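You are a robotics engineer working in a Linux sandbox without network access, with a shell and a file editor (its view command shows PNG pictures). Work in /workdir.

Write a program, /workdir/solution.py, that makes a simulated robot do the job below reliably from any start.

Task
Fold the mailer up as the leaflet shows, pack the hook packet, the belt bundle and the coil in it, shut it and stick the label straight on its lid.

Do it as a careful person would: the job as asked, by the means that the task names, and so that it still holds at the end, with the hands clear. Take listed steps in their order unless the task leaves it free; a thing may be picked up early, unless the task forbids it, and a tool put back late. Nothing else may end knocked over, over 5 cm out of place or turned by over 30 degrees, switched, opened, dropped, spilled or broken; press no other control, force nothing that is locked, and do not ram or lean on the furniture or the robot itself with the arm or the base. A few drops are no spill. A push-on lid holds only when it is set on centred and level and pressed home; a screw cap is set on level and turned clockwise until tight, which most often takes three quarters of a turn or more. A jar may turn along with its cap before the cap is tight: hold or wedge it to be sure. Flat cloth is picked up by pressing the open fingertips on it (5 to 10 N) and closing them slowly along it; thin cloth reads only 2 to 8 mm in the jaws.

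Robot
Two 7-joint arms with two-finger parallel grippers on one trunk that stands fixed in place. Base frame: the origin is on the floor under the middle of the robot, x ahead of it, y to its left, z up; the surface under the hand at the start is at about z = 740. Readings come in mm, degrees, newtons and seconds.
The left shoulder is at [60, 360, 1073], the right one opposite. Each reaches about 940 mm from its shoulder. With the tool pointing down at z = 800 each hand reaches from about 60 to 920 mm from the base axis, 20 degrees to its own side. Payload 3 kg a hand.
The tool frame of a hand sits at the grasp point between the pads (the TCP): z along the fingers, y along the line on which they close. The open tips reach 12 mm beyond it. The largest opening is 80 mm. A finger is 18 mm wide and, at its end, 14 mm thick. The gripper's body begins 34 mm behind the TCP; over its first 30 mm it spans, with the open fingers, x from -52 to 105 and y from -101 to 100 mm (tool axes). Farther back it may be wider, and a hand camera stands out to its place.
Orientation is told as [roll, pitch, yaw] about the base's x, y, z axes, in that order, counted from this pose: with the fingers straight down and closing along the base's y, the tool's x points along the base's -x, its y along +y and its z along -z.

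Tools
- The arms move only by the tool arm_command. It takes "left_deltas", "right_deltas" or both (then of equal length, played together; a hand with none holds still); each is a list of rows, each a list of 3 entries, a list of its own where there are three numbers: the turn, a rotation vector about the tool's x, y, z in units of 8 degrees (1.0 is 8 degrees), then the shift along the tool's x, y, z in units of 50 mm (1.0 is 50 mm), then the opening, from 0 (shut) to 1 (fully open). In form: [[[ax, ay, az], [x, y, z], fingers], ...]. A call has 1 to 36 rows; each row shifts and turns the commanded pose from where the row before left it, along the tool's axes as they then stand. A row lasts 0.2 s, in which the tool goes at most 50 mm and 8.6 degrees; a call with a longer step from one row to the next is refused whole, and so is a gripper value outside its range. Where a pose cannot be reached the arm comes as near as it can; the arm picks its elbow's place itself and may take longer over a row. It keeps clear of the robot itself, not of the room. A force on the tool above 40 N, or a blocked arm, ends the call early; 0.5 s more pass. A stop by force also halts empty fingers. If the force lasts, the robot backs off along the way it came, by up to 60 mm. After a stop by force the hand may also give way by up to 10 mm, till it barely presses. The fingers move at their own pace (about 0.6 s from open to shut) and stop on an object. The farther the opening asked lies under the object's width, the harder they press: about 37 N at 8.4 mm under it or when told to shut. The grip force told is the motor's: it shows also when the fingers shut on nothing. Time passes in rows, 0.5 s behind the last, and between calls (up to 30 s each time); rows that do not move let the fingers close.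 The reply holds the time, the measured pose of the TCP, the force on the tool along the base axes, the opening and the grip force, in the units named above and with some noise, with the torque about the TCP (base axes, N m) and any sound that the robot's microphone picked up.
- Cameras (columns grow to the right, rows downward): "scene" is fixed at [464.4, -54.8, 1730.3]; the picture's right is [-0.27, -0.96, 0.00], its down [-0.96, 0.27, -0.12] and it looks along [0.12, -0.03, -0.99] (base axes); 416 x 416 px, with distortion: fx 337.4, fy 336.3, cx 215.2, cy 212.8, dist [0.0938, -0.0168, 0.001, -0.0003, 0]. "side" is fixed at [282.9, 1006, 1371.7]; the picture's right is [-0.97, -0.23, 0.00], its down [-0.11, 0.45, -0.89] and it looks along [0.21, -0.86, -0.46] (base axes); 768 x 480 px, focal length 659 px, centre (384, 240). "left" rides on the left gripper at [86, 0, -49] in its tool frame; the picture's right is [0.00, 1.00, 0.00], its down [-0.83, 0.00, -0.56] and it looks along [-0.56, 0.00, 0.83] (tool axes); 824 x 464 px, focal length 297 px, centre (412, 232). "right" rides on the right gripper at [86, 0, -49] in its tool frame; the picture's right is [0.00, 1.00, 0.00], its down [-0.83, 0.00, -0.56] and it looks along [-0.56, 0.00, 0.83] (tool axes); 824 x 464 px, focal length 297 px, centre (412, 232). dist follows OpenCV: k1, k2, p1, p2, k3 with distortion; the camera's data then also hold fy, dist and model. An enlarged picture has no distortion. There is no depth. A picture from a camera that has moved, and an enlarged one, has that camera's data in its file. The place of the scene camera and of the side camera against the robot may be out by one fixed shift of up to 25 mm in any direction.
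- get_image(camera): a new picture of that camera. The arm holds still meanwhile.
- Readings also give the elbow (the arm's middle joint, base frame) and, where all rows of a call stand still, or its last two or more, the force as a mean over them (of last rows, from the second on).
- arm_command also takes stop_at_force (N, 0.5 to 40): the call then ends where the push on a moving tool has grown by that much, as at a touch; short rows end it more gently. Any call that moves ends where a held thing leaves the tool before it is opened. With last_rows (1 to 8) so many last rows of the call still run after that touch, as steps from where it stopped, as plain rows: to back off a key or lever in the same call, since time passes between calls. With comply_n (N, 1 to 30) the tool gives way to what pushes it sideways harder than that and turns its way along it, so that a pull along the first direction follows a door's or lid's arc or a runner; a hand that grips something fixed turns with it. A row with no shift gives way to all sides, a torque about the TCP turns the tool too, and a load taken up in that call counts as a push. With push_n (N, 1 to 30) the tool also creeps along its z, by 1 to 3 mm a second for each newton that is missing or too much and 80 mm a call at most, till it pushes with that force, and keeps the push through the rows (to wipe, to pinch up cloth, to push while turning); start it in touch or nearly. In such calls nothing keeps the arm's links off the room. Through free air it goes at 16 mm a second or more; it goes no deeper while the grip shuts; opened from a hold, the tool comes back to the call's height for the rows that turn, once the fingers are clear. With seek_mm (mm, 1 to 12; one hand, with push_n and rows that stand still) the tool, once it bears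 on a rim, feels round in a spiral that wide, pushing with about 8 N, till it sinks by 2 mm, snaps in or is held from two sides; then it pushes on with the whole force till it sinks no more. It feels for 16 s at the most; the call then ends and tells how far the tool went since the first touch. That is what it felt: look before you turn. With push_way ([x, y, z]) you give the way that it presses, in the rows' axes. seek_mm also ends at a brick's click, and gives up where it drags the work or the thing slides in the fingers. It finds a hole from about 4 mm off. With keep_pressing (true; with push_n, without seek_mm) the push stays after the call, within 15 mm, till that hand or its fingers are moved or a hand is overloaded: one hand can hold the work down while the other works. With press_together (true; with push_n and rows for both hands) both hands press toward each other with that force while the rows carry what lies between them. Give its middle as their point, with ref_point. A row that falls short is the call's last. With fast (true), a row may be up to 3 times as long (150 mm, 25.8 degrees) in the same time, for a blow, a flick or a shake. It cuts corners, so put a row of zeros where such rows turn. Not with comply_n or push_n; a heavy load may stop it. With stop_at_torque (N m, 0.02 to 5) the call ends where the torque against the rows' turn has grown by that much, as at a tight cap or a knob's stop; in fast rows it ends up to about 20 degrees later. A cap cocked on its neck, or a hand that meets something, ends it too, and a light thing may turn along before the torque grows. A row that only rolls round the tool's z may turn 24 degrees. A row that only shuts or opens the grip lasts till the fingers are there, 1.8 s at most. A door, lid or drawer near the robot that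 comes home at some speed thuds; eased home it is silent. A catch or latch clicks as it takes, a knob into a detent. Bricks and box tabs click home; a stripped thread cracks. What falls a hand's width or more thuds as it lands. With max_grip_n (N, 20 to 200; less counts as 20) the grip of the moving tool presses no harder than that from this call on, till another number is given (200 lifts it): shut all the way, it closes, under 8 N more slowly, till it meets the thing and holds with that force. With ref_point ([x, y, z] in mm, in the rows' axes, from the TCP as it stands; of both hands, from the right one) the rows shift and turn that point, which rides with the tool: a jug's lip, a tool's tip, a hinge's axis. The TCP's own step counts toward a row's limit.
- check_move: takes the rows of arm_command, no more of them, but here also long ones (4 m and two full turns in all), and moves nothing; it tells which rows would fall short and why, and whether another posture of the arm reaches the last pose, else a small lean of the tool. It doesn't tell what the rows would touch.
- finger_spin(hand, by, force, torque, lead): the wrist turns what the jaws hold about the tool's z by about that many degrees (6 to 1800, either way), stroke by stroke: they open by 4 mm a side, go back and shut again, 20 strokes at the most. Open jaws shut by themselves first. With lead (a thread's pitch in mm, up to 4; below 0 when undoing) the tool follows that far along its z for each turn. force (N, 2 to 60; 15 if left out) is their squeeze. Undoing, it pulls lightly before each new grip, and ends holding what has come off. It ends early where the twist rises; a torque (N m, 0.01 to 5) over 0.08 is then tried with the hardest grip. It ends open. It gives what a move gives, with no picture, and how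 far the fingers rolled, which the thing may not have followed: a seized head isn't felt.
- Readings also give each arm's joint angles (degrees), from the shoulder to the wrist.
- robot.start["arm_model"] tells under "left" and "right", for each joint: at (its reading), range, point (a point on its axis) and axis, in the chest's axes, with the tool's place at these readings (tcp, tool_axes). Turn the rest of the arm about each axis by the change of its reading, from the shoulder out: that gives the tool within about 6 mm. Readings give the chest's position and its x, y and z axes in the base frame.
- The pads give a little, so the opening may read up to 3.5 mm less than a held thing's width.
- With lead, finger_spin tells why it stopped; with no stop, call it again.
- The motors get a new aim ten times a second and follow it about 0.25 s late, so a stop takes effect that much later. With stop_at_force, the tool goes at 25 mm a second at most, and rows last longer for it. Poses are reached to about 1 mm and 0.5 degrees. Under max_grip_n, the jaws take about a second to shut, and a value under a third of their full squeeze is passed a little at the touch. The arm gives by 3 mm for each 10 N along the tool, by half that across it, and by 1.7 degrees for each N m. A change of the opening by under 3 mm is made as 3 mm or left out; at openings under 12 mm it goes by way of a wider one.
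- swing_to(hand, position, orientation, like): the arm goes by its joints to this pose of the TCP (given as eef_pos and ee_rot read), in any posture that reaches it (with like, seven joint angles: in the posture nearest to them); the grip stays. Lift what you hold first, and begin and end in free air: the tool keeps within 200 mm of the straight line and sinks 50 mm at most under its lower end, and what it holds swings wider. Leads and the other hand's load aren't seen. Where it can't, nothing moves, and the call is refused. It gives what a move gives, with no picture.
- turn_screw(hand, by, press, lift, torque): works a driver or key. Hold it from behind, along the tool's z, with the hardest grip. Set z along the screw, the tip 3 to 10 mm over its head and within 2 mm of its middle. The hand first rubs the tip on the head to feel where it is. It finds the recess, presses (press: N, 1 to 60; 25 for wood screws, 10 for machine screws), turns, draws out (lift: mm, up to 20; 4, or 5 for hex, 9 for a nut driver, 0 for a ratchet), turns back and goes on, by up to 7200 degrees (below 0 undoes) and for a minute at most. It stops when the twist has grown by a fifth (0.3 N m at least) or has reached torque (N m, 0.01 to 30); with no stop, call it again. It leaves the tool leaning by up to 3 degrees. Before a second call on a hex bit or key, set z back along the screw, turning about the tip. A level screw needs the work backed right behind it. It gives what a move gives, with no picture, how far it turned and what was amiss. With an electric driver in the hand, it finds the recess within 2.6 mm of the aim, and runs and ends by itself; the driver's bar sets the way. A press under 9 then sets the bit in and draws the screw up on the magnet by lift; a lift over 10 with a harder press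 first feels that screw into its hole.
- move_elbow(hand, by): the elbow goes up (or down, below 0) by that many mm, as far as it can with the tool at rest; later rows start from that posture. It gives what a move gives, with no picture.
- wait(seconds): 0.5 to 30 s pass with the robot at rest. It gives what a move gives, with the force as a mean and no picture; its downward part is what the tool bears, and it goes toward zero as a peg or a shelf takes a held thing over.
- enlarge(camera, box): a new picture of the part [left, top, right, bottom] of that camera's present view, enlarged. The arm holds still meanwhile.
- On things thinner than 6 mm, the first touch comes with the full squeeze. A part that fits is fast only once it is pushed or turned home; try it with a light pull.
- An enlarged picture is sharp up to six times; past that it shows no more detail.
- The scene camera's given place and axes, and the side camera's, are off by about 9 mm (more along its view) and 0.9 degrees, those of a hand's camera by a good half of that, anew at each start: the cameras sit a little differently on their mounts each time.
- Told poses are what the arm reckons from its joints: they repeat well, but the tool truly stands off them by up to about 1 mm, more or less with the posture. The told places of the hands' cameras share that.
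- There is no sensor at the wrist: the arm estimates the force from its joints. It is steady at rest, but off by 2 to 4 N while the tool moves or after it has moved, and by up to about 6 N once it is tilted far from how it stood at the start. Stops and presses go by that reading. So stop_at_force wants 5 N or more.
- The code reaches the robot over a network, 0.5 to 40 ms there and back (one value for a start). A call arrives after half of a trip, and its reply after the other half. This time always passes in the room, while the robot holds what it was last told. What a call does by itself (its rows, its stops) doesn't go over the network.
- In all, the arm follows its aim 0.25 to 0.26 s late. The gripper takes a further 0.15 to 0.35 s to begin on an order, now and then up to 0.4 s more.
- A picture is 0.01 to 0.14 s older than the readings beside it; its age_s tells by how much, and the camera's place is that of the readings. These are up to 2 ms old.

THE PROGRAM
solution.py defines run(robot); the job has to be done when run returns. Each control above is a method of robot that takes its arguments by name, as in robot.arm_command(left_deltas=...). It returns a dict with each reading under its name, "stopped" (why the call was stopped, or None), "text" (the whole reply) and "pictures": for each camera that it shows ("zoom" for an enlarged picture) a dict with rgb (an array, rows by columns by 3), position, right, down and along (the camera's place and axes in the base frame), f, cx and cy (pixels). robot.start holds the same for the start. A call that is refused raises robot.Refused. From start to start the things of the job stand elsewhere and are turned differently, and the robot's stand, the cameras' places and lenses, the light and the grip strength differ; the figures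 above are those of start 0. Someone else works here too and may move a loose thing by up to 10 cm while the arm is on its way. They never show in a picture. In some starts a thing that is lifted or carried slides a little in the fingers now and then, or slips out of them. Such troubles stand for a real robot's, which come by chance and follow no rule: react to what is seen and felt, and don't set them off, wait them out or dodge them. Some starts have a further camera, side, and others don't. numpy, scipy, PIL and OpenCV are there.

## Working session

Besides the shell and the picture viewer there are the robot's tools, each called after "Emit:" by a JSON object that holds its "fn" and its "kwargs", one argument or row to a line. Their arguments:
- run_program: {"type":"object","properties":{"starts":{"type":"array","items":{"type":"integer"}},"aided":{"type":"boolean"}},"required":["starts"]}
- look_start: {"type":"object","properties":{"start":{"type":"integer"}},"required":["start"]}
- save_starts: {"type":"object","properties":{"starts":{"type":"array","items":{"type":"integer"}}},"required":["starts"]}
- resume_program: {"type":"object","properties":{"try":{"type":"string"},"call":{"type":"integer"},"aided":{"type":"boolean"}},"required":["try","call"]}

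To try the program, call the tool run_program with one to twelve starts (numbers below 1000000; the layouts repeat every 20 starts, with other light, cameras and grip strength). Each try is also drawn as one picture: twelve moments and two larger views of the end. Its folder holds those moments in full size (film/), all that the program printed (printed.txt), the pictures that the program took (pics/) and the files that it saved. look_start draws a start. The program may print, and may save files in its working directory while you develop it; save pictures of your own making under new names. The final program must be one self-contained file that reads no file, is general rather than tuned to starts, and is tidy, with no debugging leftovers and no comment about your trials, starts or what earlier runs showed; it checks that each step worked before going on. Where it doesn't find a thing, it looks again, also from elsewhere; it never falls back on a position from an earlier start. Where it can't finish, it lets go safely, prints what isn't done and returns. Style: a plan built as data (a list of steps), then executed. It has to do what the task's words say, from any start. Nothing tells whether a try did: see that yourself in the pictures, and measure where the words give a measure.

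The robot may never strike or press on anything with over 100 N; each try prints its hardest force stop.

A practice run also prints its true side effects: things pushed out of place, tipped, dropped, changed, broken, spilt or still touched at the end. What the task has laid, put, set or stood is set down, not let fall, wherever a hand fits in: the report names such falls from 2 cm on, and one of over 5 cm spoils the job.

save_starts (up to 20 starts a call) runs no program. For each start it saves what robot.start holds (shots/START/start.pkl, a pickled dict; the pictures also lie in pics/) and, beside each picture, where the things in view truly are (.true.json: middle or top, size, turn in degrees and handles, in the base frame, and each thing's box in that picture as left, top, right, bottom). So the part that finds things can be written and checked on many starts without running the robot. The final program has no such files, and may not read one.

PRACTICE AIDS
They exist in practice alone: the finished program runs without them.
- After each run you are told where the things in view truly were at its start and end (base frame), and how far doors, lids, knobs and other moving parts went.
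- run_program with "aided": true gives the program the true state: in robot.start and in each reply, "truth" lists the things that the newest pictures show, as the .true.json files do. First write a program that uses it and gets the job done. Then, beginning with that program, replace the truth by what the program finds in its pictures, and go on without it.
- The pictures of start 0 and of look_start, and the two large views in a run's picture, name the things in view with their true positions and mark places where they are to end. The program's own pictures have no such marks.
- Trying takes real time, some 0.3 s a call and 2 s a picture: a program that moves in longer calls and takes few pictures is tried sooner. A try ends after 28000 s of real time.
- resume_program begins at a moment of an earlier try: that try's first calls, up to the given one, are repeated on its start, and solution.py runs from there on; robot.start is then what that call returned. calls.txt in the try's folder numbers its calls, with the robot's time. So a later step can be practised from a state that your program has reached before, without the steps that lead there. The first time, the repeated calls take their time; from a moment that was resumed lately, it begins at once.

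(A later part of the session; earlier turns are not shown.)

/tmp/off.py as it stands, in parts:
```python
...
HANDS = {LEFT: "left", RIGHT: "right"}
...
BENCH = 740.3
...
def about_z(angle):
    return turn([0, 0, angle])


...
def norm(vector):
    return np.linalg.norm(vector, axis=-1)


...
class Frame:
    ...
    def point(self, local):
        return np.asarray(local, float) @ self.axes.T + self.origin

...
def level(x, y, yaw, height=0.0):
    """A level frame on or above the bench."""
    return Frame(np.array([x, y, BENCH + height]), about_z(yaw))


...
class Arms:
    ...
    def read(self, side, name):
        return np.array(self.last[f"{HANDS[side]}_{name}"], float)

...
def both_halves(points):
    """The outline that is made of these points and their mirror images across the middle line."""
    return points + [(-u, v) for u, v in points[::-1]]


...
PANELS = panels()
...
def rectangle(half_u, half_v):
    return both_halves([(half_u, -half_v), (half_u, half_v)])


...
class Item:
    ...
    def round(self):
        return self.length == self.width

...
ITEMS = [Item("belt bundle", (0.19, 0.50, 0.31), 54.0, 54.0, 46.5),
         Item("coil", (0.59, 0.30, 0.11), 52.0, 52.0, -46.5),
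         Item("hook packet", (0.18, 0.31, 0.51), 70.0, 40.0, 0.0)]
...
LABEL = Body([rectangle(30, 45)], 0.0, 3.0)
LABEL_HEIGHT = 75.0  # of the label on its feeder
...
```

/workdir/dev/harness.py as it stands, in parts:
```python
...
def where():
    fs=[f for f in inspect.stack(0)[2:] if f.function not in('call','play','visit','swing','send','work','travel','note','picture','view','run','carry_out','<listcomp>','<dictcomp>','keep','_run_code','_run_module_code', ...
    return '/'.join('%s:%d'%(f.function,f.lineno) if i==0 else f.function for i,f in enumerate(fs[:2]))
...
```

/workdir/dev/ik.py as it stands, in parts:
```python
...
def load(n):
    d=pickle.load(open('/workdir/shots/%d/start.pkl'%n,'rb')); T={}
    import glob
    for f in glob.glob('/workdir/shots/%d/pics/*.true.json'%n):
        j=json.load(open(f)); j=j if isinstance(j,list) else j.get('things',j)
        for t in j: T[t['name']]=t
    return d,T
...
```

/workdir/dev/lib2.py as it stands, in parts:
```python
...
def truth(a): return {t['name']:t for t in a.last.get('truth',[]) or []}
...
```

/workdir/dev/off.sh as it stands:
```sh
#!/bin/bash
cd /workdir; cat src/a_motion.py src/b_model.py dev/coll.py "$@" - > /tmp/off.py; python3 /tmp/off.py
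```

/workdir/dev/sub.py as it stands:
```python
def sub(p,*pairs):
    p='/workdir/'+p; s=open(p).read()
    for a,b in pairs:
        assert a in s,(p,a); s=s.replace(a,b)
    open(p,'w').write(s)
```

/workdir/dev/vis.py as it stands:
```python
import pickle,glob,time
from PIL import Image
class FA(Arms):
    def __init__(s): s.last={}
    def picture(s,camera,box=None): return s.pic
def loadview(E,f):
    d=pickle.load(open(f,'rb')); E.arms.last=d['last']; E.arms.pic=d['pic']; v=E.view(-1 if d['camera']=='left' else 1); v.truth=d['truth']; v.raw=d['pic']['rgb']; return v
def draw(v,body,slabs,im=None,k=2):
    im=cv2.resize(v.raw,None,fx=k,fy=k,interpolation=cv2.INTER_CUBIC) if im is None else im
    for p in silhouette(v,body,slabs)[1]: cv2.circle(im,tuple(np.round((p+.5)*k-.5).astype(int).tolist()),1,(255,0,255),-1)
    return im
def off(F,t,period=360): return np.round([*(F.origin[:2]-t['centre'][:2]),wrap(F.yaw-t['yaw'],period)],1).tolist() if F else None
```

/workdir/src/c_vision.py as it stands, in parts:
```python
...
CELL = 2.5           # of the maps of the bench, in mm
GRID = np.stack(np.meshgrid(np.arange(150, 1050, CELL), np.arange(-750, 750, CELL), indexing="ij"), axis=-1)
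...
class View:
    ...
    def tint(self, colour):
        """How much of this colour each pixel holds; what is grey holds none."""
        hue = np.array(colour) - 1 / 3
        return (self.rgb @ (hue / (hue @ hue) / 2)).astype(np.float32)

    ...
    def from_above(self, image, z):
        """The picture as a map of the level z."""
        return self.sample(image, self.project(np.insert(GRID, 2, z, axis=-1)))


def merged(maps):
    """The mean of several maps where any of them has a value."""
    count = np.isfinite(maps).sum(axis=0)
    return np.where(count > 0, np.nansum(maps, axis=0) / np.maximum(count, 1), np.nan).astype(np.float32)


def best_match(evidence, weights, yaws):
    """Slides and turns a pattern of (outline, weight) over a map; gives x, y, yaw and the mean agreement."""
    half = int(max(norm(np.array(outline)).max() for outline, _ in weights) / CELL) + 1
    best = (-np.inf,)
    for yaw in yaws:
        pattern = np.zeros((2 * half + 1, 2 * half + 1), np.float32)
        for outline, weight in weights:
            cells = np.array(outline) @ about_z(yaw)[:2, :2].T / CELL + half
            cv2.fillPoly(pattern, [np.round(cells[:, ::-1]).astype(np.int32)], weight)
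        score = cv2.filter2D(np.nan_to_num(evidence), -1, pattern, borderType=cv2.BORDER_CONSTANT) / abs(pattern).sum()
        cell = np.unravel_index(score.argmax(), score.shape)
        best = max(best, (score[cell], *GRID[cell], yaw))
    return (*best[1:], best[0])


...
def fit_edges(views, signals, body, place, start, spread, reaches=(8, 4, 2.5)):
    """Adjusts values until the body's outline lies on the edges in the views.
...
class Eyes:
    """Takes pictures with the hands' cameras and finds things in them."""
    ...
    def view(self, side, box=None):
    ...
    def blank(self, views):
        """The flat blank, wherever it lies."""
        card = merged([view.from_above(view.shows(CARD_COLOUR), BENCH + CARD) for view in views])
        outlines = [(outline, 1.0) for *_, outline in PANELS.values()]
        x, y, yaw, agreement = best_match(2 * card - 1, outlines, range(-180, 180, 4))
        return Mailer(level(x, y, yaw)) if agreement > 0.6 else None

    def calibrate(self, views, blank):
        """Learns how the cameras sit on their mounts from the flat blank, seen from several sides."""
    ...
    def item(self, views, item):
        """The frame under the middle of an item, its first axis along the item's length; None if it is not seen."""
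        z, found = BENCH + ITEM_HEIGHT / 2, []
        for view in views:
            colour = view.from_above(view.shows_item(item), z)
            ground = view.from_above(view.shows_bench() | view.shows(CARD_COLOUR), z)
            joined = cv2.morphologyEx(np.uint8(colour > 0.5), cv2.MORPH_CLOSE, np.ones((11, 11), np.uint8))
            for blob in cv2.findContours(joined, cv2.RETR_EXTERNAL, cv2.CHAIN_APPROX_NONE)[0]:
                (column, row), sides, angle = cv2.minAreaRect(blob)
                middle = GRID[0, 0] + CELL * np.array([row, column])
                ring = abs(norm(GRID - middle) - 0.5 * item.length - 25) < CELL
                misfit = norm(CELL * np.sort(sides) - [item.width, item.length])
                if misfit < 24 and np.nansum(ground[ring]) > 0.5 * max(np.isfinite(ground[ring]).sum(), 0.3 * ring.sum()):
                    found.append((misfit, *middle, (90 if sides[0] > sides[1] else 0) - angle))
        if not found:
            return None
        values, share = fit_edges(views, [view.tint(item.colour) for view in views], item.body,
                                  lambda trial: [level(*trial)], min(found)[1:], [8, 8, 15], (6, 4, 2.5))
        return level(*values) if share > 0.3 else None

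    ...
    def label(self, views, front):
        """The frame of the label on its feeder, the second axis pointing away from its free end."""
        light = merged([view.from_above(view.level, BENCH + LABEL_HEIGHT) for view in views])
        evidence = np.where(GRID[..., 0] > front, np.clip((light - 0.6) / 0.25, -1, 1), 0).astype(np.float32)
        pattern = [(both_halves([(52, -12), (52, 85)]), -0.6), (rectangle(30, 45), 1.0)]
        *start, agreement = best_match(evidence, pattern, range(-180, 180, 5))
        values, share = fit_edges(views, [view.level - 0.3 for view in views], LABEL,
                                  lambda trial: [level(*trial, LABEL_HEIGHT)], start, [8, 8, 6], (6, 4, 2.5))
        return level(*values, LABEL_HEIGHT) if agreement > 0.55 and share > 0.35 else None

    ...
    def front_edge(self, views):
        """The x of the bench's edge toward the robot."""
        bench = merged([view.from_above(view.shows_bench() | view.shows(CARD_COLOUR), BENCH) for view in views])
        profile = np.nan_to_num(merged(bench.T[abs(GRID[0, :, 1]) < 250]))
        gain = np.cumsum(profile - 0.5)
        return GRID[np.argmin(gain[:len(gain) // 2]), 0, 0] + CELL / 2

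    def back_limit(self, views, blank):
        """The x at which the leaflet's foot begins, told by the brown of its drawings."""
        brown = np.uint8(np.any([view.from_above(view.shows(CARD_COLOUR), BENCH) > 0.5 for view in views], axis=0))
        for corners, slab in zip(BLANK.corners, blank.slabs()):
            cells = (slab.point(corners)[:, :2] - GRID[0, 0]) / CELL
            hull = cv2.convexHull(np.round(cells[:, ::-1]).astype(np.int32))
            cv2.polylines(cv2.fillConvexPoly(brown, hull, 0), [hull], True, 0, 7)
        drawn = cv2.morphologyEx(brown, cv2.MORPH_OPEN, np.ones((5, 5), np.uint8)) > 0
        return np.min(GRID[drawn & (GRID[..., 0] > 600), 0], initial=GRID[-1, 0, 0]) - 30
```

```bash
cd /workdir && dev/L 083_start44 16 100 200 | grep -v "^   J" | sed -E 's/J\[[^]]*\] ?//g' | tail -n +9 | head -70; grep -H "LABEL_ON\|^   label" runs/08[03]_*/log.txt | sed 's/runs\///; s/\/log.txt:/ /' | cut -c1-120
```

```text
LOOK True [0.97] 1.5s at [454.2, -13.4, -92.1] off [0.2, 0.6, -0.1] tilt 0 |  | true fr=89 ba=91 li=91 fl=88 Lw=95 Lfe=90 Lbe=90 Lo=90 Lt=83 Li=96 Rw=93 Rfe=90 Rbe=90 Ro=90 Rt=84 Ri=96
348 864.8 views:883/look_at_label R[0,-3,-1] w78.1 m6 >454,-14,741 y-92 t0 
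LABEL_ON None
350 865.9  R[0,-2,0] w78.1 >454,-14,741 y-92 t0 
351 867.9 stick_label:1614 L[1,-2,2] w79.9 m4 >454,-14,741 y-92 t0 
352 871.4 views:883/peel_label R[1,-2,0] w78.1 m244 >454,-14,741 y-92 t0  right hand : row 15 (row 15: the arm would meet the other arm; short by 9.0 mm and 3.0 degrees)
355 878.6 peel_label:1571/stick_label R[0,0,0] w64.1 >454,-14,741 y-92 t0 
356 882.5 peel_label:1572/stick_label R[0,-1,-2] w64.1 m2 >454,-14,741 y-92 t0 
357 886.2 peel_label:1573/stick_label R[2,-1,3] w32.0 m3 >454,-14,741 y-92 t0 
358 890.0 peel_label:1574/stick_label R[1,-1,6] w3.2 >454,-14,741 y-92 t0 
359 893.3 peel_label:1575/stick_label R[-2,-2,-2] w0.4 m2 >454,-14,741 y-92 t0 
361 897.5 stick_label:1616 R[1,-3,-1] w0.4 >454,-14,741 y-92 t0 
362 899.8 hover:910/stick_label R[0,-2,2] w0.4 >454,-14,741 y-92 t0 
LOOK True [0.97] 0.8s at [453.2, -14.3, -92.3] off [-0.8, -0.3, -0.3] tilt 0 |  | true fr=89 ba=91 li=91 fl=88 Lw=95 Lfe=90 Lbe=90 Lo=90 Lt=83 Li=96 Rw=93 Rfe=90 Rbe=90 Ro=90 Rt=84 Ri=96
364 907.9 lay_label:1595/stick_label R[4,-7,28] w0.4 m13 >454,-14,741 y-92 t0 
365 910.5 lay_label:1598/stick_label R[-1,-1,0] w24.1 >454,-14,741 y-92 t0 
366 912.2 lay_label:1599/stick_label R[0,-3,13] w23.4 m4 >454,-14,741 y-92 t0 
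367 916.8 lay_label:1600/stick_label R[4,-4,10] w64.8 m5 >457,-14,741 y-92 t0 
368 917.9 lay_label:1601/stick_label R[-1,-1,-1] w64.4 >456,-14,741 y-92 t0 
369 923.0 dab_label:1608/stick_label R[0,-2,0] w19.4 m2 >456,-14,741 y-92 t0 
370 925.6 dab_label:1608/stick_label R[0,-2,-1] w19.4 >456,-14,741 y-92 t0 li=90
371 928.1 dab_label:1608/stick_label R[0,0,0] w19.4 >457,-14,741 y-92 t0 li=92
372 930.6 dab_label:1608/stick_label R[0,-2,-2] w19.4 m2 >457,-14,741 y-92 t0 
373 933.2 dab_label:1608/stick_label R[0,-2,-3] w19.4 m2 >457,-14,741 y-92 t0 
374 935.7 dab_label:1608/stick_label R[-1,-3,0] w19.4 m3 >457,-14,741 y-92 t0 
375 937.2 dab_label:1609/stick_label R[0,-1,-1] w79.6 m2 >457,-14,741 y-92 t0 
376 938.2 dab_label:1609/stick_label R[0,-2,-1] w79.6 m2 >457,-14,741 y-92 t0 
377 939.1 dab_label:1609/stick_label R[1,-2,-2] w79.6 >457,-14,741 y-92 t0 
378 942.9 views:883/look L[1,-1,2] w79.9 m6 R[1,-2,-1] w79.6 >457,-14,741 y-92 t0 
LOOK True [0.94] 1.1s at [456.7, -13.6, -91.7] off [-0.3, 0.4, 0.3] tilt 0 |  | true fr=89 ba=91 li=92 fl=88 Lw=95 Lfe=90 Lbe=90 Lo=90 Lt=83 Li=96 Rw=93 Rfe=90 Rbe=90 Ro=90 Rt=84 Ri=96
381 946.7 views:883/look_at_label R[0,-1,-1] w79.6 >457,-14,741 y-92 t0 
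LABEL_ON [-10.71631637  -0.96465932   0.09458175]
   label [456.0, -23.0, 810.0] -92.0 3 believed 
!! ok to step 16
080_start21    label [-1.2, 0.5, -0.3]
080_start21 LABEL_ON [-1.46086768 -1.8845382   0.29495948]
080_start21    label [457.0, -30.0, 810.0] -92.0 3 believed 
080_start22    label [-0.2, -1.0, -0.5]
080_start22 LABEL_ON [ 0.52390914 -1.82723178  0.28284359]
080_start22    label [461.0, -31.0, 810.0] -93.0 3 believed 
080_start23    label [1.6, -0.8, -0.3]
080_start24    label [-266.8, -290.6, 0.8]
080_start31    label [2.3, -0.1, 0.6]
080_start31 LABEL_ON None
080_start31 LABEL_ON [0.15926396 1.7070493  0.74078065]
080_start31    label [461.0, 27.0, 810.0] -92.0 3 believed 
080_start32    label [1.5, 0.6, 0.2]
080_start32 LABEL_ON [-1.32767564  0.23481857  0.52216784]
080_start32    label [462.0, -31.0, 810.0] -92.0 3 believed 
080_start34    label [-0.8, -0.8, -0.8]
080_start34 LABEL_ON [ 0.2118996  -1.12383553  0.69449049]
080_start34    label [458.0, -32.0, 810.0] -92.0 3 believed 
080_start36    label [-0.6, 1.4, -0.6]
080_start36 LABEL_ON [ 1.17816833 -1.78105106  0.20993035]
080_start36    label [469.0, -33.0, 810.0] -92.0 3 believed 
083_start23    label [1.6, -0.9, -0.3]
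083_start23 LABEL_ON None
083_start23 LABEL_ON None
083_start23 LABEL_ON None
083_start25    label [-0.3, -1.3, -0.5]
083_start26    label [-0.9, -0.9, -0.6]
083_start26 LABEL_ON [ 1.24056734 -0.31441655  0.30325305]
083_start26    label [452.0, -33.0, 810.0] -92.0 3 believed 
083_start30    label [-1.5, -0.9, -0.3]
083_start30 LABEL_ON [ 0.8929709  -2.16143264  0.31009326]
083_start30    label [461.0, -34.0, 810.0] -92.0 2 believed 
083_start37    label [0.3, 0.9, -0.1]
083_start37 LABEL_ON [-0.83914896 -2.40784857  0.41166213]
083_start37    label [463.0, -34.0, 810.0] -92.0 2 believed 
083_start38    label [-1.3, -0.5, -0.1]
083_start38 LABEL_ON [0.06170061 0.11199315 0.40416281]
083_start38    label [460.0, -30.0, 810.0] -93.0 3 believed 
083_start39    label [2.2, 1.6, 0.3]
083_start40    label [-0.5, -0.9, -0.5]
083_start44    label [-262.6, 891.2, 0.8]
083_start44 LABEL_ON None
083_start44 LABEL_ON [-10.71631637  -0.96465932   0.09458175]
083_start44    label [456.0, -23.0, 810.0] -92.0 3 believed 
083_start47    label [0.8, 1.1, -0.2]
083_start47 LABEL_ON None
083_start47 LABEL_ON None
083_start47 LABEL_ON None
083_start48    label [0.8, 0.3, -0.5]
083_start53    label [-0.1, -0.2, -0.7]
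```

```bash
cd /workdir && dev/off.sh src/c_vision.py dev/vis.py <<'E'
ims=[]
for run in ('083_start44','080_start24'):
    E=Eyes(FA())
    V=[loadview(E,'runs/%s/v/%04d.pkl'%(run,n)) for n in (2,3,5,6,8,9)]
    m=E.calibrate(V,E.blank(V)); front=E.front_edge(V); t=V[-1].truth['label']; print(t)
    light = merged([view.from_above(view.level, BENCH + LABEL_HEIGHT) for view in V])
    evidence = np.where(GRID[..., 0] > front, np.clip((light - 0.6) / 0.25, -1, 1), 0).astype(np.float32)
    pattern = [(both_halves([(52, -12), (52, 85)]), -0.6), (rectangle(30, 45), 1.0)]
    *start, agreement = best_match(evidence, pattern, range(-180, 180, 5)); print(start,agreement)
    print(fit_edges(V, [view.level - 0.3 for view in V], LABEL, lambda trial: [level(*trial, LABEL_HEIGHT)], start, [8, 8, 6], (6, 4, 2.5)))
    ev=np.where(norm(GRID-t['centre'][:2])<130,evidence,0).astype(np.float32)
    *start, agreement = best_match(ev, pattern, range(-180, 180, 5)); print(start,agreement)
    print(fit_edges(V, [view.level - 0.3 for view in V], LABEL, lambda trial: [level(*trial, LABEL_HEIGHT)], start, [8, 8, 6], (6, 4, 2.5)))
    e=np.uint8(np.nan_to_num(evidence)*127+128)[::-1,::-1]; ims.append(cv2.cvtColor(e,cv2.COLOR_GRAY2RGB))
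    if run[1:3]=='83': rows=np.vstack([np.hstack([cv2.resize(v.raw,(400,225),interpolation=cv2.INTER_AREA) for v in V[i:i+3]]) for i in (0,3)])
Image.fromarray(np.vstack([rows,np.hstack(ims)])).save('dev/t.png')
E
dev/L 080_start31 16 24 200 | grep -v "^   J" | sed -E 's/J\[[^]]*\] ?//g'
```

```text
{'name': 'label', 'centre': [683.0, -401.0, 815.0], 'size': [60.0, 90.0, 0.0], 'yaw': -91.0, 'tilt': 0, 'foot_top_z': [814.0, 816.0], 'at': 15.0}
[np.float64(415.0), np.float64(485.0), 80] 0.783994
(array([420.40137066, 490.16950114,  89.83807076]), np.float64(0.4))
[np.float64(685.0), np.float64(-402.5), -90] 0.7033498
(array([ 683.72967324, -400.28208795,  -91.60442723]), np.float64(0.6959459459459459))
{'name': 'label', 'centre': [683.0, -401.0, 815.0], 'size': [60.0, 90.0, 0.0], 'yaw': -91.0, 'tilt': 0, 'foot_top_z': [814.0, 816.0], 'at': 15.0}
[np.float64(405.0), np.float64(470.0), 10] 0.7995464
(array([ 4.05786545e+02,  4.71963862e+02, -3.39418891e-02]), np.float64(0.35))
[np.float64(682.5), np.float64(-402.5), -90] 0.7180088
(array([ 682.03445428, -402.24999713,  -92.13910948]), np.float64(0.6821192052980133))
== 16 stick the label on
342 856.4  R[0,2,1] w77.7 >455,48,741 y-92 t0 
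343 858.3 stick_label:1608 L[1,-2,1] w80.0 >455,48,741 y-92 t0 
344 860.3 views:880/peel_label R[-1,3,1] w77.7 >455,48,741 y-92 t0 
346 864.5 peel_label:1565/stick_label R[-1,0,1] w63.8 >455,48,741 y-92 t0 
347 868.4 peel_label:1566/stick_label R[-1,0,0] w63.8 >455,48,741 y-92 t0 
348 871.4 peel_label:1567/stick_label R[-2,2,1] w31.6 >455,48,741 y-92 t0 
349 874.5 peel_label:1568/stick_label R[-2,2,1] w0.0 >455,48,741 y-92 t0 
350 877.9 peel_label:1569/stick_label R[-2,0,-1] w0.0 >455,48,741 y-92 t0 
!! Trouble at 'stick the label on': the label is still on the feeder
352 881.2 let_go:931 R[-2,0,-1] w30.0 >455,48,741 y-92 t0 
353 882.8 let_go:933 R[-2,1,0] w30.0 >455,48,741 y-92 t0 
354 884.9 views:880/look L[1,0,0] w80.0 R[-2,0,0] w79.6 >455,48,741 y-92 t0 
LOOK True [0.96] 1.1s at [455.8, 47.3, -91.4] off [0.8, -0.7, 0.6] tilt 0 |  | true fr=89 ba=91 li=92 fl=88 Lw=94 Lfe=90 Lbe=90 Lo=90 Lt=88 Li=91 Rw=95 Rfe=90 Rbe=90 Ro=90 Rt=83 Ri=96
357 888.7 views:880/look_at_label R[-1,1,1] w79.6 >455,48,741 y-92 t0 
LABEL_ON None
359 889.7  R[0,2,1] w79.6 >455,48,741 y-92 t0 
360 891.6 stick_label:1608 L[1,-1,1] w80.0 >455,48,741 y-92 t0 
361 894.2 views:880/peel_label R[-1,1,1] w79.6 >455,48,741 y-92 t0 
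363 898.6 peel_label:1565/stick_label R[-2,0,2] w63.6 >455,48,741 y-92 t0 
364 902.5 peel_label:1566/stick_label R[-3,0,1] w63.8 >455,48,741 y-92 t0 
365 905.5 peel_label:1567/stick_label R[-2,0,1] w31.6 >455,48,741 y-92 t0 
366 909.8 peel_label:1568/stick_label R[-1,0,0] w0.4 >455,48,741 y-92 t0 
```

View /workdir/dev/t.png

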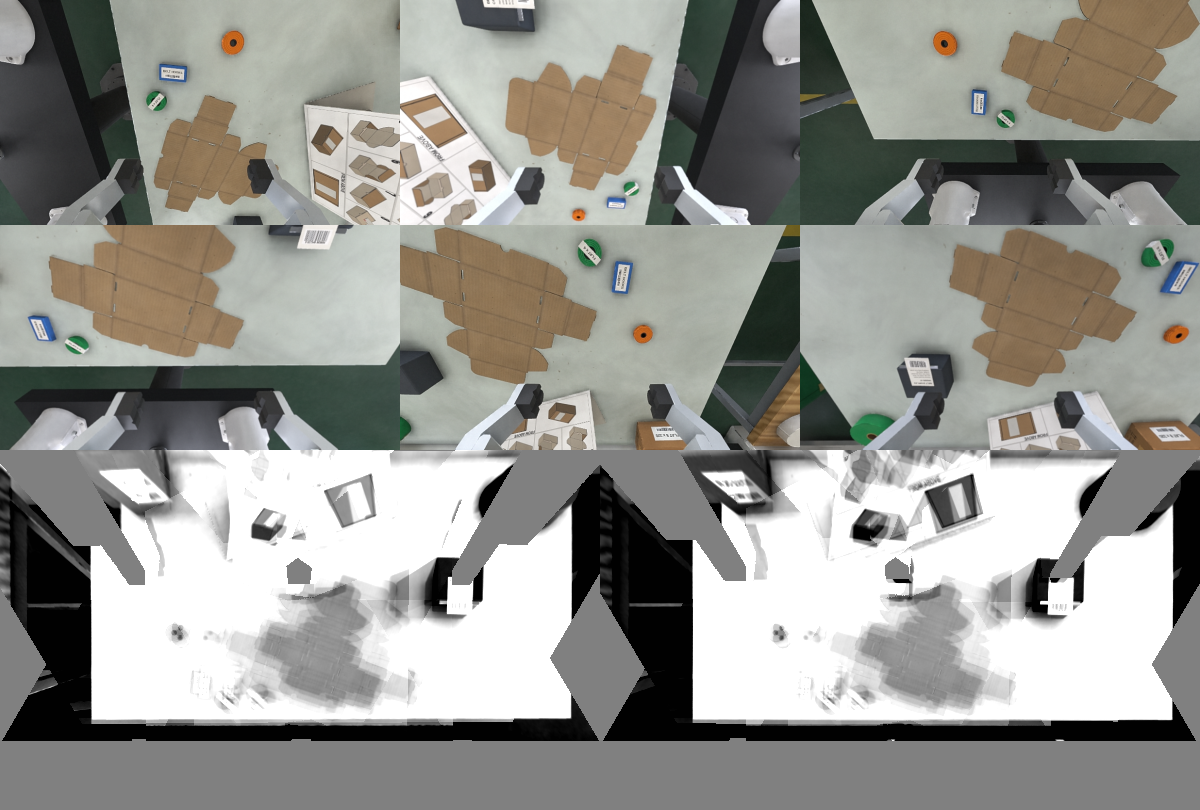

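```bash
cd /workdir && for n in 083_start23 083_start47 083_start40 083_start38 083_start39; do echo "## $n"; dev/L $n 15 60 400 | sed -E 's/J\[[^]]*\] ?//g; s/Lfe.*//' | grep -E "LOOK|^!!|^==" | head -8 | cut -c1-170; done; echo; dev/L 083_start30 3 400 200 | grep -v "^   J" | sed -E 's/J\[[^]]*\] ?//g' | grep -E -B3 "^!!" | cut -c1-190 | head -60
```

```text
## 083_start23
== 15 shut the lid
!! Trouble at 'shut the lid': stopped in row 2 (right hand): the held thing left the tool
LOOK False [0.3, 0.57] 3.4s at [460.0, -10.0, -90.0] off [48.0, 3.0, 6.0] tilt 0 | li 90/25 | true fr=90 ba=90 li=25 fl=62 Lw=94 
LOOK True [0.13, 0.72] 4.8s at [412.9, -14.0, -96.1] off [0.9, -1.0, -0.1] tilt 0 | li 87/25 | true fr=90 ba=90 li=25 fl=62 Lw=94 
== 16 stick the label on
LOOK True [0.75] 0.9s at [420.5, 7.7, -96.2] off [-1.5, -3.3, -0.2] tilt 0 |  | true fr=90 ba=90 li=34 fl=66 Lw=94 
LOOK True [0.63] 0.8s at [428.2, 19.2, -96.1] off [0.2, -2.8, -0.1] tilt 0 |  | true fr=90 ba=90 li=34 fl=69 Lw=94 
LOOK True [0.66] 0.8s at [435.4, 27.1, -96.5] off [-0.6, -2.9, -0.5] tilt 0 |  | true fr=90 ba=90 li=34 fl=71 Lw=94 
## 083_start47
== 15 shut the lid
!! Trouble at 'shut the lid': stopped in row 4 (right hand): the force on the tool passed its limit at 44 N (the readings are from after the stop)
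LOOK True [0.76] 1.9s at [427.0, -12.7, -92.3] off [-1.0, 0.3, -0.3] tilt 0 | li 86/23 | true fr=90 ba=90 li=23 fl=62 Lw=94 
== 16 stick the label on
LOOK True [0.6, 0.64] 2.0s at [436.8, 14.7, -92.6] off [-1.2, -1.3, -0.6] tilt 0 |  | true fr=90 ba=90 li=33 fl=70 Lw=94 
LOOK True [0.61] 0.7s at [446.6, 34.9, -92.7] off [-0.4, -1.1, 0.3] tilt 0 |  | true fr=90 ba=90 li=32 fl=74 Lw=94 
LOOK True [0.64] 0.8s at [454.9, 48.5, -92.9] off [-0.1, -1.5, 0.1] tilt 0 |  | true fr=90 ba=90 li=31 fl=75 Lw=94 
LOOK True [0.68] 0.9s at [461.7, 59.1, -93.6] off [-1.3, -0.9, -0.6] tilt 0 |  | true fr=90 ba=90 li=32 fl=77 Lw=94 
## 083_start40
== 15 shut the lid
LOOK True [0.7] 1.8s at [446.8, -13.0, -92.6] off [-2.2, -1.0, 0.4] tilt 0 | li 56/54 | true fr=91 ba=91 li=54 fl=61 Lw=95 
!! Trouble at 'shut the lid': there is no card in the fingers
LOOK True [0.62] 0.9s at [480.2, -21.8, -105.4] off [-1.8, -0.8, 0.6] tilt 0 |  | true fr=91 ba=91 li=53 fl=76 Lw=94 
!! Trouble at 'shut the lid': there is no card in the fingers
LOOK True [0.76] 0.9s at [511.8, -36.1, -118.1] off [-1.2, -0.1, -0.1] tilt 0 |  | true fr=91 ba=91 li=53 fl=76 Lw=94 
!! GAVE UP at shut the lid : the check does not hold
## 083_start38
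== 15 shut the lid
!! Trouble at 'shut the lid': stopped in row 28 (right hand): the held thing left the tool
LOOK True [0.67] 2.0s at [461.4, -9.3, -89.7] off [-2.6, -0.3, 0.3] tilt 0 | li -9/-10 | true fr=90 ba=91 li=-10 fl=72 Lw=95 
LOOK True [0.92] 1.7s at [453.4, -10.4, -93.1] off [-2.6, 0.6, -0.1] tilt 0 | li 84/92 | true fr=89 ba=91 li=92 fl=88 Lw=95 
== 16 stick the label on
LOOK True [0.9] 0.7s at [452.8, -12.3, -93.5] off [-3.2, -1.3, -0.5] tilt 0 |  | true fr=89 ba=91 li=92 fl=88 Lw=95 
## 083_start39
== 15 shut the lid
!! Trouble at 'shut the lid': stopped in row 28 (right hand): the held thing left the tool
LOOK True [0.75] 1.9s at [460.1, -10.2, -89.8] off [-0.9, 0.8, 0.2] tilt 0 | li -9/-10 | true fr=90 ba=91 li=-10 fl=73 Lw=94 
!! Trouble at 'shut the lid': stopped in row 28 (right hand): the held thing left the tool
LOOK True [0.73] 1.6s at [460.3, -11.0, -89.8] off [-0.7, 0.0, 0.2] tilt 0 | li -8/-9 | true fr=90 ba=91 li=-9 fl=74 Lw=94 
!! Trouble at 'shut the lid': stopped in row 25 (right hand): the held thing left the tool
LOOK True [0.7] 2.8s at [459.8, -10.5, -89.8] off [-1.2, 0.5, 0.2] tilt 0 | li -7/-9 | true fr=90 ba=91 li=-9 fl=75 Lw=94 
!! GAVE UP at shut the lid : the check does not hold

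 77 192.3 lift_front:1218/fold_front R[-1,2,2] w2.8 m3 >439,18,746 y-89 t4 fr=37 li=0 stopped in row 23 (right hand): 40N
 78 192.8 lift_front:1218/fold_front L[-1,0,1] w0.0 R[-4,2,0] w2.8 m4 >439,18,746 y-88 t4  stopped in row 1 (right hand): 40N
 79 193.6 lift_front:1218/fold_front L[-1,0,0] w0.0 R[-2,3,-1] w2.8 m4 >440,18,746 y-88 t4  stopped in row 2 (right hand): 40N
!! Trouble at 'fold the front wall up': stopped in row 2 (right hand): 40N
--
278 696.2 pick:1133/pack L[0,0,1] w79.8 >460,32,741 y-90 t0 
280 699.1 pick:1133/pack L[-1,0,0] w79.8 >460,32,741 y-90 t0 
282 700.6 pick:1137/pack L[-1,-2,0] w75.9 m14 >460,32,741 y-90 t0  stopped in row 2 (left hand): the arm was blocked (arm near the robot's body)
!! Trouble at 'pack the belt bundle': stopped in row 2 (left hand): the arm was blocked (arm near the robot's body)
--
448 1105.3 views:883/look_at_label R[-2,2,0] w80.0 >463,-13,741 y-92 t0 
LABEL_ON [ 0.8929709  -2.16143264  0.31009326]
   label [461.0, -34.0, 810.0] -92.0 2 believed 
!! ok to step 16
```

```bash
cd /workdir && grep -H -E "^   (belt bundle|coil|hook packet) \[[0-9]{3}" runs/08[03]_*/log.txt | sed 's/runs\///; s/\/log.txt:/ /; s/believed.*//' | awk '{print}' | grep -vE ", 748.0\] -?[0-9.]+ 0 $" | cut -c1-90 | awk '{k=$1; a[k]=a[k] " |" $0} END{for(k in a){s=a[k]; gsub(k,"",s); print k, s}}' | sort | sed 's/  */ /g; s/\.0//g' | cut -c1-200
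```

```text
080_start21 | belt bundle [480, -54, 751] 14 0 | coil [482, 52, 751] 66 0 | hook packet [480, -1, 751] 0 0 
080_start22 | belt bundle [509, 126, 751] -73 0 | coil [509, 233, 751] 138 0 | hook packet [508, 179, 751] 180 0 
080_start23 | belt bundle [472, -24, 751] -149 0 | coil [474, 79, 751] 98 0 | hook packet [471, 27, 751] -178 0 
080_start31 | belt bundle [494, 138, 751] -63 0 | coil [493, 242, 751] -124 0 | hook packet [493, 191, 751] 0 0 
080_start32 | belt bundle [532, 116, 751] -127 0 | coil [532, 223, 751] 123 0 | hook packet [533, 170, 751] 0 0 
080_start34 | belt bundle [481, 16, 751] 76 0 | coil [481, 121, 751] 108 0 | hook packet [481, 67, 751] 0 0 
080_start36 | belt bundle [504, 75, 751] 170 0 | coil [506, 180, 751] 34 0 | hook packet [504, 127, 751] -180 0 
083_start23 | belt bundle [471, -25, 751] -146 0 | coil [471, 82, 751] 97 0 | hook packet [473, 30, 751] -179 0 
083_start25 | belt bundle [479, -15, 751] 114 0 | coil [480, 92, 751] -7 0 | hook packet [481, 39, 751] -180 0 
083_start26 | belt bundle [481, 25, 751] -19 0 | coil [481, 130, 751] 68 0 | hook packet [481, 77, 751] 0 0 
083_start30 | belt bundle [461, -24, 751] 100 0 | coil [463, 83, 751] 165 0 | hook packet [460, 30, 751] 0 0 
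083_start37 | belt bundle [480, 27, 751] -34 0 | coil [479, 133, 751] -124 0 | hook packet [479, 80, 751] -180 0 
083_start38 | belt bundle [485, -4, 751] -101 0 | coil [484, 101, 751] -58 0 | hook packet [483, 48, 751] -180 0 
083_start39 | belt bundle [481, -55, 751] -101 0 | coil [483, 52, 751] -25 0 | hook packet [483, -2, 751] 1 0 
083_start40 | belt bundle [480, -24, 751] 146 0 | coil [480, 81, 751] -58 0 | hook packet [481, 29, 751] -180 0 
083_start44 | belt bundle [483, -54, 751] -87 0 | coil [483, 52, 751] -170 0 | hook packet [483, -1, 751] 1 0 
083_start47 | belt bundle [488, -54, 751] 55 0 | coil [489, 51, 751] 12 0 | hook packet [489, -2, 751] 0 0 
083_start48 | belt bundle [481, -55, 751] -163 0 | coil [483, 52, 751] 170 0 | hook packet [483, -2, 751] 0 0 
```

```bash
cd /workdir && python3 - <<'E'
exec(open('/workdir/dev/sub.py').read())
sub('src/c_vision.py',
('''def best_match(evidence, weights, yaws):
    """Slides and turns a pattern of (outline, weight) over a map; gives x, y, yaw and the mean agreement."""
    half = int(max(norm(np.array(outline)).max() for outline, _ in weights) / CELL) + 1
    best = (-np.inf,)
    for yaw in yaws:
        pattern = np.zeros((2 * half + 1, 2 * half + 1), np.float32)
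        for outline, weight in weights:
            cells = np.array(outline) @ about_z(yaw)[:2, :2].T / CELL + half
            cv2.fillPoly(pattern, [np.round(cells[:, ::-1]).astype(np.int32)], weight)
        score = cv2.filter2D(np.nan_to_num(evidence), -1, pattern, borderType=cv2.BORDER_CONSTANT) / abs(pattern).sum()
        cell''',
'''def best_match(evidence, parts, yaws):
    """Slides and turns a pattern over a map; gives x, y, yaw and the agreement of the part that agrees least.

    Each part is a list of outlines and the sign that the map should have within them."""
    half = int(max(norm(np.vstack(outlines)).max() for outlines, _ in parts) / CELL) + 1

    def agreement(outlines, sign, yaw):
        mask = np.zeros((2 * half + 1, 2 * half + 1), np.float32)
        for outline in outlines:
            cells = np.array(outline) @ about_z(yaw)[:2, :2].T / CELL + half
            cv2.fillPoly(mask, [np.round(cells[:, ::-1]).astype(np.int32)], sign)
        return cv2.filter2D(np.nan_to_num(evidence), -1, mask / abs(mask).sum(), borderType=cv2.BORDER_CONSTANT)

    best = (-np.inf,)
    for yaw in yaws:
        score = np.min([agreement(*part, yaw) for part in parts], axis=0)
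        cell'''),
('''        outlines = [(outline, 1.0) for *_, outline in PANELS.values()]
        x, y, yaw, agreement = best_match(2 * card - 1, outlines, range(-180, 180, 4))''',
'''        outlines = [outline for *_, outline in PANELS.values()]
        x, y, yaw, agreement = best_match(2 * card - 1, [(outlines, 1)], range(-180, 180, 4))'''),
('''        if not found:
            return None
        values, share = fit_edges(views, [view.tint(item.colour) for view in views], item.body,
                                  lambda trial: [level(*trial)], min(found)[1:], [8, 8, 15], (6, 4, 2.5))
        return''',
'''        fits = [fit_edges(views, [view.tint(item.colour) for view in views], item.body, lambda trial: [level(*trial)],
                          start, [8, 8, 15], (6, 4, 2.5)) for _, *start in sorted(found)[:3]]
        values, share = max(fits, key=lambda fit: fit[1], default=(None, 0))
        return'''),
('''        return np.min(GRID[drawn & (GRID[..., 0] > 600), 0], initial=GRID[-1, 0, 0]) - 30''',
'''        return np.min(GRID[drawn & (GRID[..., 0] > 600) & (abs(GRID[..., 1]) < 400), 0], initial=GRID[-1, 0, 0]) - 30'''),
('''        evidence = np.where(GRID[..., 0] > front, np.clip((light - 0.6) / 0.25, -1, 1), 0).astype(np.float32)
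        pattern = [(both_halves([(52, -12), (52, 85)]), -0.6), (rectangle(30, 45), 1.0)]
        *start, agreement = best_match(evidence, pattern, range(-180, 180, 5))
''',
'''        evidence = np.where(GRID[..., 0] > front, np.clip((light - 0.6) / 0.25, -1, 1), 0).astype(np.float32)
        dark = [([[(side * u, v) for u, v in ((33, -12), (52, -12), (52, 85), (0, 85), (0, 48), (33, 48))]], -1)
                for side in HANDS]
        *start, agreement = best_match(evidence, [([rectangle(30, 45)], 1), *dark], range(-180, 180, 5))
'''),
('''        return level(*values, LABEL_HEIGHT) if agreement > 0.55 and share > 0.35 else None''',
'''        self.dbg = (round(float(agreement), 2), round(float(share), 2), np.round(values).tolist())
        return level(*values, LABEL_HEIGHT) if agreement > 0.4 and share > 0.35 else None'''))
E
cat > /tmp/lab_all.py <<'E'
import sys,glob,os
from multiprocessing import Pool
def one(run):
    out=[]
    E=Eyes(FA()); fs=sorted(glob.glob(run+'/v/*.pkl')); D=[(f,pickle.load(open(f,'rb'))) for f in fs]
    sv=[f for f,d in D if d['tag']=='find everything' and 'survey' in d['where']][:6]
    if len(sv)<6: return ''
    V=[loadview(E,f) for f in sv]; b=E.blank(V); m=b and E.calibrate(V,b)
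    if not m: return run[5:]+' no blank'
    front=E.front_edge(V); t=V[-1].truth.get('label'); L=E.label(V,front)
    s='%s back %d items %s lab %s %s'%(run[5:],E.back_limit(V,m),''.join(str(int(E.item(V,i) is not None)) for i in ITEMS),E.dbg[:2],t and off(L,t))
    for f,d in D:
        if 'peel_label' in d['where']:
            L=E.label([loadview(E,f)],front); s+=' | %s%s'%('Y' if L else 'n',E.dbg[:2])
    return s
if __name__=='__main__':
    cv2.setNumThreads(1)
    with Pool(os.cpu_count()) as p:
        for s in p.imap(one,sorted(glob.glob('runs/07[6-9]_*')+glob.glob('runs/08[03]_*'))): print(s,flush=True)
E
nproc; time dev/off.sh src/c_vision.py dev/vis.py /tmp/lab_all.py < /dev/null 2>&1 | cut -c1-200
```

```text
2
076_start0 back 842 items 111 lab (0.85, 0.81) [-0.1, 0.3, -0.6] | Y(0.88, 0.64) | Y(0.63, 0.52)
076_start11 back 895 items 111 lab (0.89, 0.75) [-0.6, -0.9, 0.1]
076_start2 back 722 items 111 lab (0.88, 0.75) [-0.7, -0.9, -0.5]
076_start8 back 785 items 111 lab (0.87, 0.78) [-1.3, -1.1, -0.5]
077_start14 back 817 items 111 lab (0.91, 0.74) [-1.1, -1.2, -0.8] | Y(0.91, 0.64) | Y(0.79, 0.52) | Y(0.75, 0.51) | n(0.63, 0.14) | n(0.53, 0.01) | n(0.53, 0.01)
077_start5 back 785 items 111 lab (0.83, 0.6) [0.2, -2.6, -0.5] | Y(0.92, 0.65) | Y(0.59, 0.73) | Y(0.74, 0.7) | Y(0.52, 0.64) | n(0.53, 0.11) | n(0.53, 0.11)
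077_start8 back 785 items 111 lab (0.87, 0.76) [-1.3, -1.1, -0.5] | Y(0.94, 0.63) | Y(0.72, 0.59) | Y(0.72, 0.58) | Y(0.73, 0.78)
078_start11 back 895 items 111 lab (0.89, 0.74) [-0.6, -0.9, 0.1]
078_start13 back 770 items 111 lab (0.96, 0.86) [-0.2, 1.4, -0.4] | Y(0.96, 0.67) | n(0.55, 0.0)
078_start7 back 840 items 111 lab (0.68, 0.3) None | Y(0.9, 0.69) | n(0.51, 0.0)
078_start8 back 785 items 111 lab (0.88, 0.78) [-1.5, -1.1, -0.5] | Y(0.92, 0.64) | n(0.55, 0.31)
079_start22 back 722 items 111 lab (0.86, 0.78) [-0.2, -1.0, -0.4]
079_start29 back 805 items 111 lab (0.93, 0.61) [-0.3, -0.5, -0.4] | Y(0.93, 0.63) | n(0.51, 0.0)
079_start34 back 817 items 111 lab (0.87, 0.82) [-0.9, -0.8, -0.7] | Y(0.94, 0.7) | n(0.53, 0.01) | n(0.53, 0.0) | n(0.53, 0.0)
079_start35 back 737 items 111 lab (0.95, 0.91) [0.5, -1.5, -0.1] | Y(0.93, 0.63) | n(0.55, 0.0)
080_start21 back 750 items 111 lab (0.75, 0.8) [-1.2, 0.5, -0.4] | Y(0.88, 0.62) | n(0.53, 0.0)
080_start22 back 722 items 111 lab (0.86, 0.78) [-0.2, -1.0, -0.5] | Y(0.89, 0.65) | n(0.55, 0.29)
080_start23 back 900 items 111 lab (0.9, 0.69) [1.6, -0.8, -0.3]
080_start24 back 862 items 111 lab (0.71, 0.35) [-277.3, 873.2, 91.4]
080_start31 back 895 items 111 lab (0.82, 0.67) [2.3, -0.1, 0.6] | Y(0.86, 0.6) | Y(0.78, 0.73) | Y(0.77, 0.47) | n(0.52, 0.0)
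080_start32 back 907 items 111 lab (0.95, 0.68) [1.5, 0.6, 0.2] | Y(0.95, 0.67) | n(0.53, 0.0)
080_start34 back 817 items 111 lab (0.88, 0.82) [-0.8, -0.8, -0.8] | Y(0.93, 0.66) | n(0.52, 0.01)
080_start36 back 887 items 111 lab (0.86, 0.71) [-0.6, 1.4, -0.6] | Y(0.87, 0.64) | n(0.52, 0.0)
083_start23 back 900 items 111 lab (0.89, 0.69) [1.6, -0.9, -0.3] | Y(0.97, 0.65) | Y(0.6, 0.5) | n(0.63, 0.26) | n(0.63, 0.27)
083_start25 back 785 items 111 lab (0.94, 0.66) [-0.3, -1.3, -0.5]
083_start26 back 790 items 111 lab (0.96, 0.65) [-0.9, -0.9, -0.6] | Y(0.99, 0.57) | Y(0.6, 0.37)
083_start30 back 775 items 111 lab (0.89, 0.83) [-1.5, -0.9, -0.3] | Y(0.94, 0.65) | n(0.53, 0.0)
083_start37 back 782 items 111 lab (0.86, 0.72) [0.3, 0.9, -0.1] | Y(0.9, 0.64) | n(0.54, 0.0)
083_start38 back 822 items 111 lab (0.82, 0.73) [-1.3, -0.5, -0.1] | Y(0.94, 0.6) | n(0.52, 0.0)
083_start39 back 897 items 111 lab (0.87, 0.66) [2.2, 1.6, 0.3]
083_start40 back 842 items 111 lab (0.81, 0.74) [-0.5, -0.9, -0.5]
083_start44 back 867 items 111 lab (0.7, 0.35) [-277.8, 876.5, 91.2] | n(0.49, 0.29) | Y(0.63, 0.36) | n(0.54, 0.0)
083_start47 back 840 items 111 lab (0.68, 0.3) None | Y(0.92, 0.62) | n(0.51, 0.0) | n(0.55, 0.01) | n(0.55, 0.01)
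083_start48 back 787 items 111 lab (0.83, 0.77) [0.8, 0.3, -0.5]
083_start53 back 770 items 111 lab (0.85, 0.81) [0.0, -0.1, -0.7]
real	8m53.568s
user	16m5.665s
sys	0m39.081s
```

```bash
cd /workdir && dev/off.sh src/c_vision.py dev/vis.py <<'E'
run='083_start44'
E=Eyes(FA())
V=[loadview(E,'runs/%s/v/%04d.pkl'%(run,n)) for n in (2,3,5,6,8,9)]
light = merged([view.from_above(view.level, BENCH + LABEL_HEIGHT) for view in V])
evidence = np.where(GRID[..., 0] > 321, np.clip((light - 0.6) / 0.25, -1, 1), 0).astype(np.float32)
dark = [([[(side * u, v) for u, v in ((33, -12), (52, -12), (52, 85), (0, 85), (0, 48), (33, 48))]], -1) for side in HANDS]
x,y,yaw,a=best_match(evidence, [([rectangle(30, 45)], 1), *dark], range(-180, 180, 5)); print(x,y,yaw,a)
im=cv2.cvtColor(cv2.resize(np.uint8(np.nan_to_num(evidence)*127+128),None,fx=2,fy=2),cv2.COLOR_GRAY2RGB)
F=level(x,y,yaw)
for o in [rectangle(30,45)]+[d[0][0] for d in dark]:
    p=(F.point(np.insert(np.array(o,float),2,0,axis=1))[:,:2]-GRID[0,0])/CELL*2
    cv2.polylines(im,[np.int32(p[:,::-1])],True,(255,0,0),1)
Image.fromarray(im[::-1,::-1][400:,:500]).resize((1000,640)).save('dev/t.png')
E
```

```text
412.5 482.5 35 0.72212374
```

View /workdir/dev/t.png

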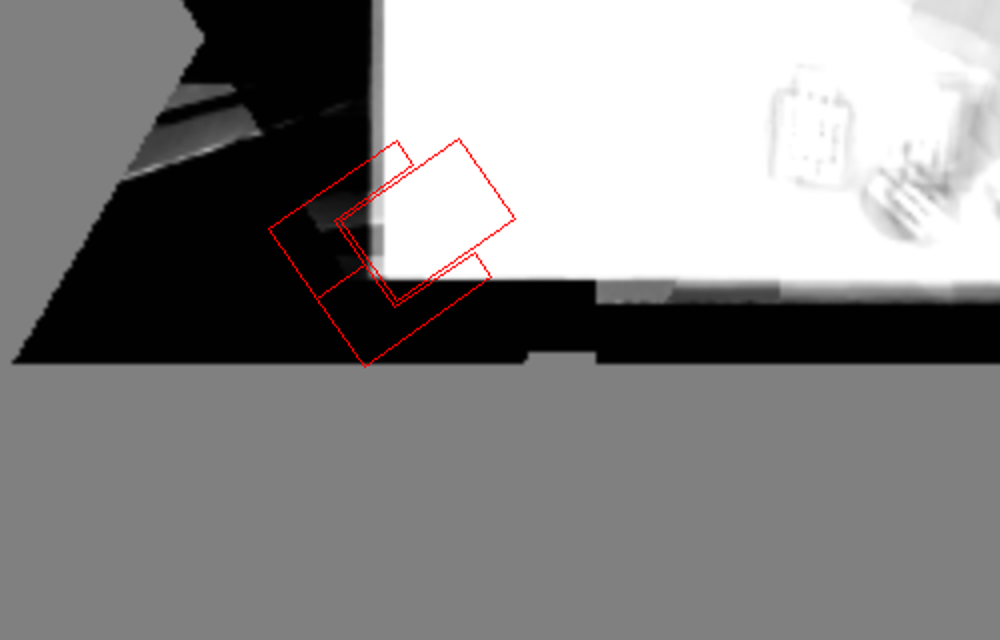

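```bash
cd /workdir && python3 - <<'E'
exec(open('/workdir/dev/sub.py').read())
sub('src/c_vision.py',
('''        dark = [([[(side * u, v) for u, v in ((33, -12), (52, -12), (52, 85), (0, 85), (0, 48), (33, 48))]], -1)
                for side in HANDS]
        *start, agreement = best_match(evidence, [([rectangle(30, 45)], 1), *dark], range(-180, 180, 5))
''',
'''        parts = [([rectangle(30, 45)], 1), ([rectangle(52, 18) + np.array([0, 66])], -1),
                 *[([rectangle(10, 25) + np.array([side * 43, 13])], -1) for side in HANDS]]
        *start, agreement = best_match(evidence, parts, range(-180, 180, 6))
'''),
('''agreement > 0.4 and share > 0.35 else None''','''agreement > 0.4 and share > 0.45 else None'''))
E
cat > /tmp/lab_all.py <<'E'
import sys,glob,os
from multiprocessing import Pool
def one(run):
    E=Eyes(FA()); fs=sorted(glob.glob(run+'/v/*.pkl')); D=[(f,pickle.load(open(f,'rb'))) for f in fs]
    sv=[f for f,d in D if d['tag']=='find everything' and 'survey' in d['where']][:6]
    E.mount=D[-1][1]['state']['mount']
    V=[loadview(E,f) for f in sv]
    front=E.front_edge(V); t=V[-1].truth.get('label'); t0=time.time(); L=E.label(V,front)
    s='%s %.1fs lab %s %s'%(run[5:],time.time()-t0,E.dbg,t and off(L,t))
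    for f,d in D:
        if 'peel_label' in d['where']:
            L=E.label([loadview(E,f)],front); s+=' | %s%s'%('Y' if L else 'n',E.dbg[:2])
    return s
if __name__=='__main__':
    cv2.setNumThreads(1)
    with Pool(2) as p:
        for s in p.imap(one,['runs/'+r for r in '083_start44 080_start24 083_start47 078_start7 080_start21 077_start5 080_start31 083_start26 083_start38 083_start23'.split()]): print(s,flush=True)
E
time dev/off.sh src/c_vision.py dev/vis.py /tmp/lab_all.py < /dev/null 2>&1 | cut -c1-200
```

```text
083_start44 5.2s lab (0.6, 0.32, [847.0, -651.0, -90.0]) None | n(0.25, 0.01) | n(0.49, 0.23) | n(0.16, 0.0)
080_start24 5.0s lab (0.71, 0.26, [841.0, -649.0, -141.0]) None
083_start47 4.8s lab (0.51, 0.32, [447.0, 550.0, 0.0]) None | Y(0.92, 0.62) | n(0.19, 0.0) | n(0.21, 0.0) | n(0.22, 0.01)
078_start7 4.8s lab (0.46, 0.13, [720.0, -366.0, -51.0]) None | Y(0.9, 0.69) | n(0.13, 0.0)
080_start21 4.6s lab (0.77, 0.8, [627.0, -424.0, -108.0]) [-1.2, 0.5, -0.3] | Y(0.88, 0.62) | n(0.22, 0.09)
077_start5 4.5s lab (0.83, 0.6, [549.0, -460.0, -67.0]) [0.2, -2.6, -0.5] | Y(0.91, 0.65) | Y(0.56, 0.73) | Y(0.69, 0.69) | n(0.37, 0.1) | n(0.21, 0.16) | n(0.21, 0.14)
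080_start31 4.9s lab (0.81, 0.68, [588.0, -205.0, -78.0]) [2.3, -0.1, 0.6] | Y(0.88, 0.6) | Y(0.73, 0.73) | Y(0.73, 0.7) | n(0.32, 0.04)
083_start26 4.9s lab (0.92, 0.64, [483.0, -451.0, -64.0]) [-0.9, -0.9, -0.6] | Y(0.95, 0.54) | n(0.31, 0.37)
083_start38 5.1s lab (0.79, 0.73, [537.0, -451.0, -99.0]) [-1.3, -0.5, -0.1] | Y(0.94, 0.62) | n(0.24, 0.0)
083_start23 5.8s lab (0.89, 0.69, [574.0, -391.0, -60.0]) [1.6, -0.9, -0.3] | Y(0.94, 0.65) | n(0.34, 0.31) | n(0.67, 0.27) | n(0.67, 0.26)
real	1m59.782s
user	3m22.103s
sys	0m3.911s
```

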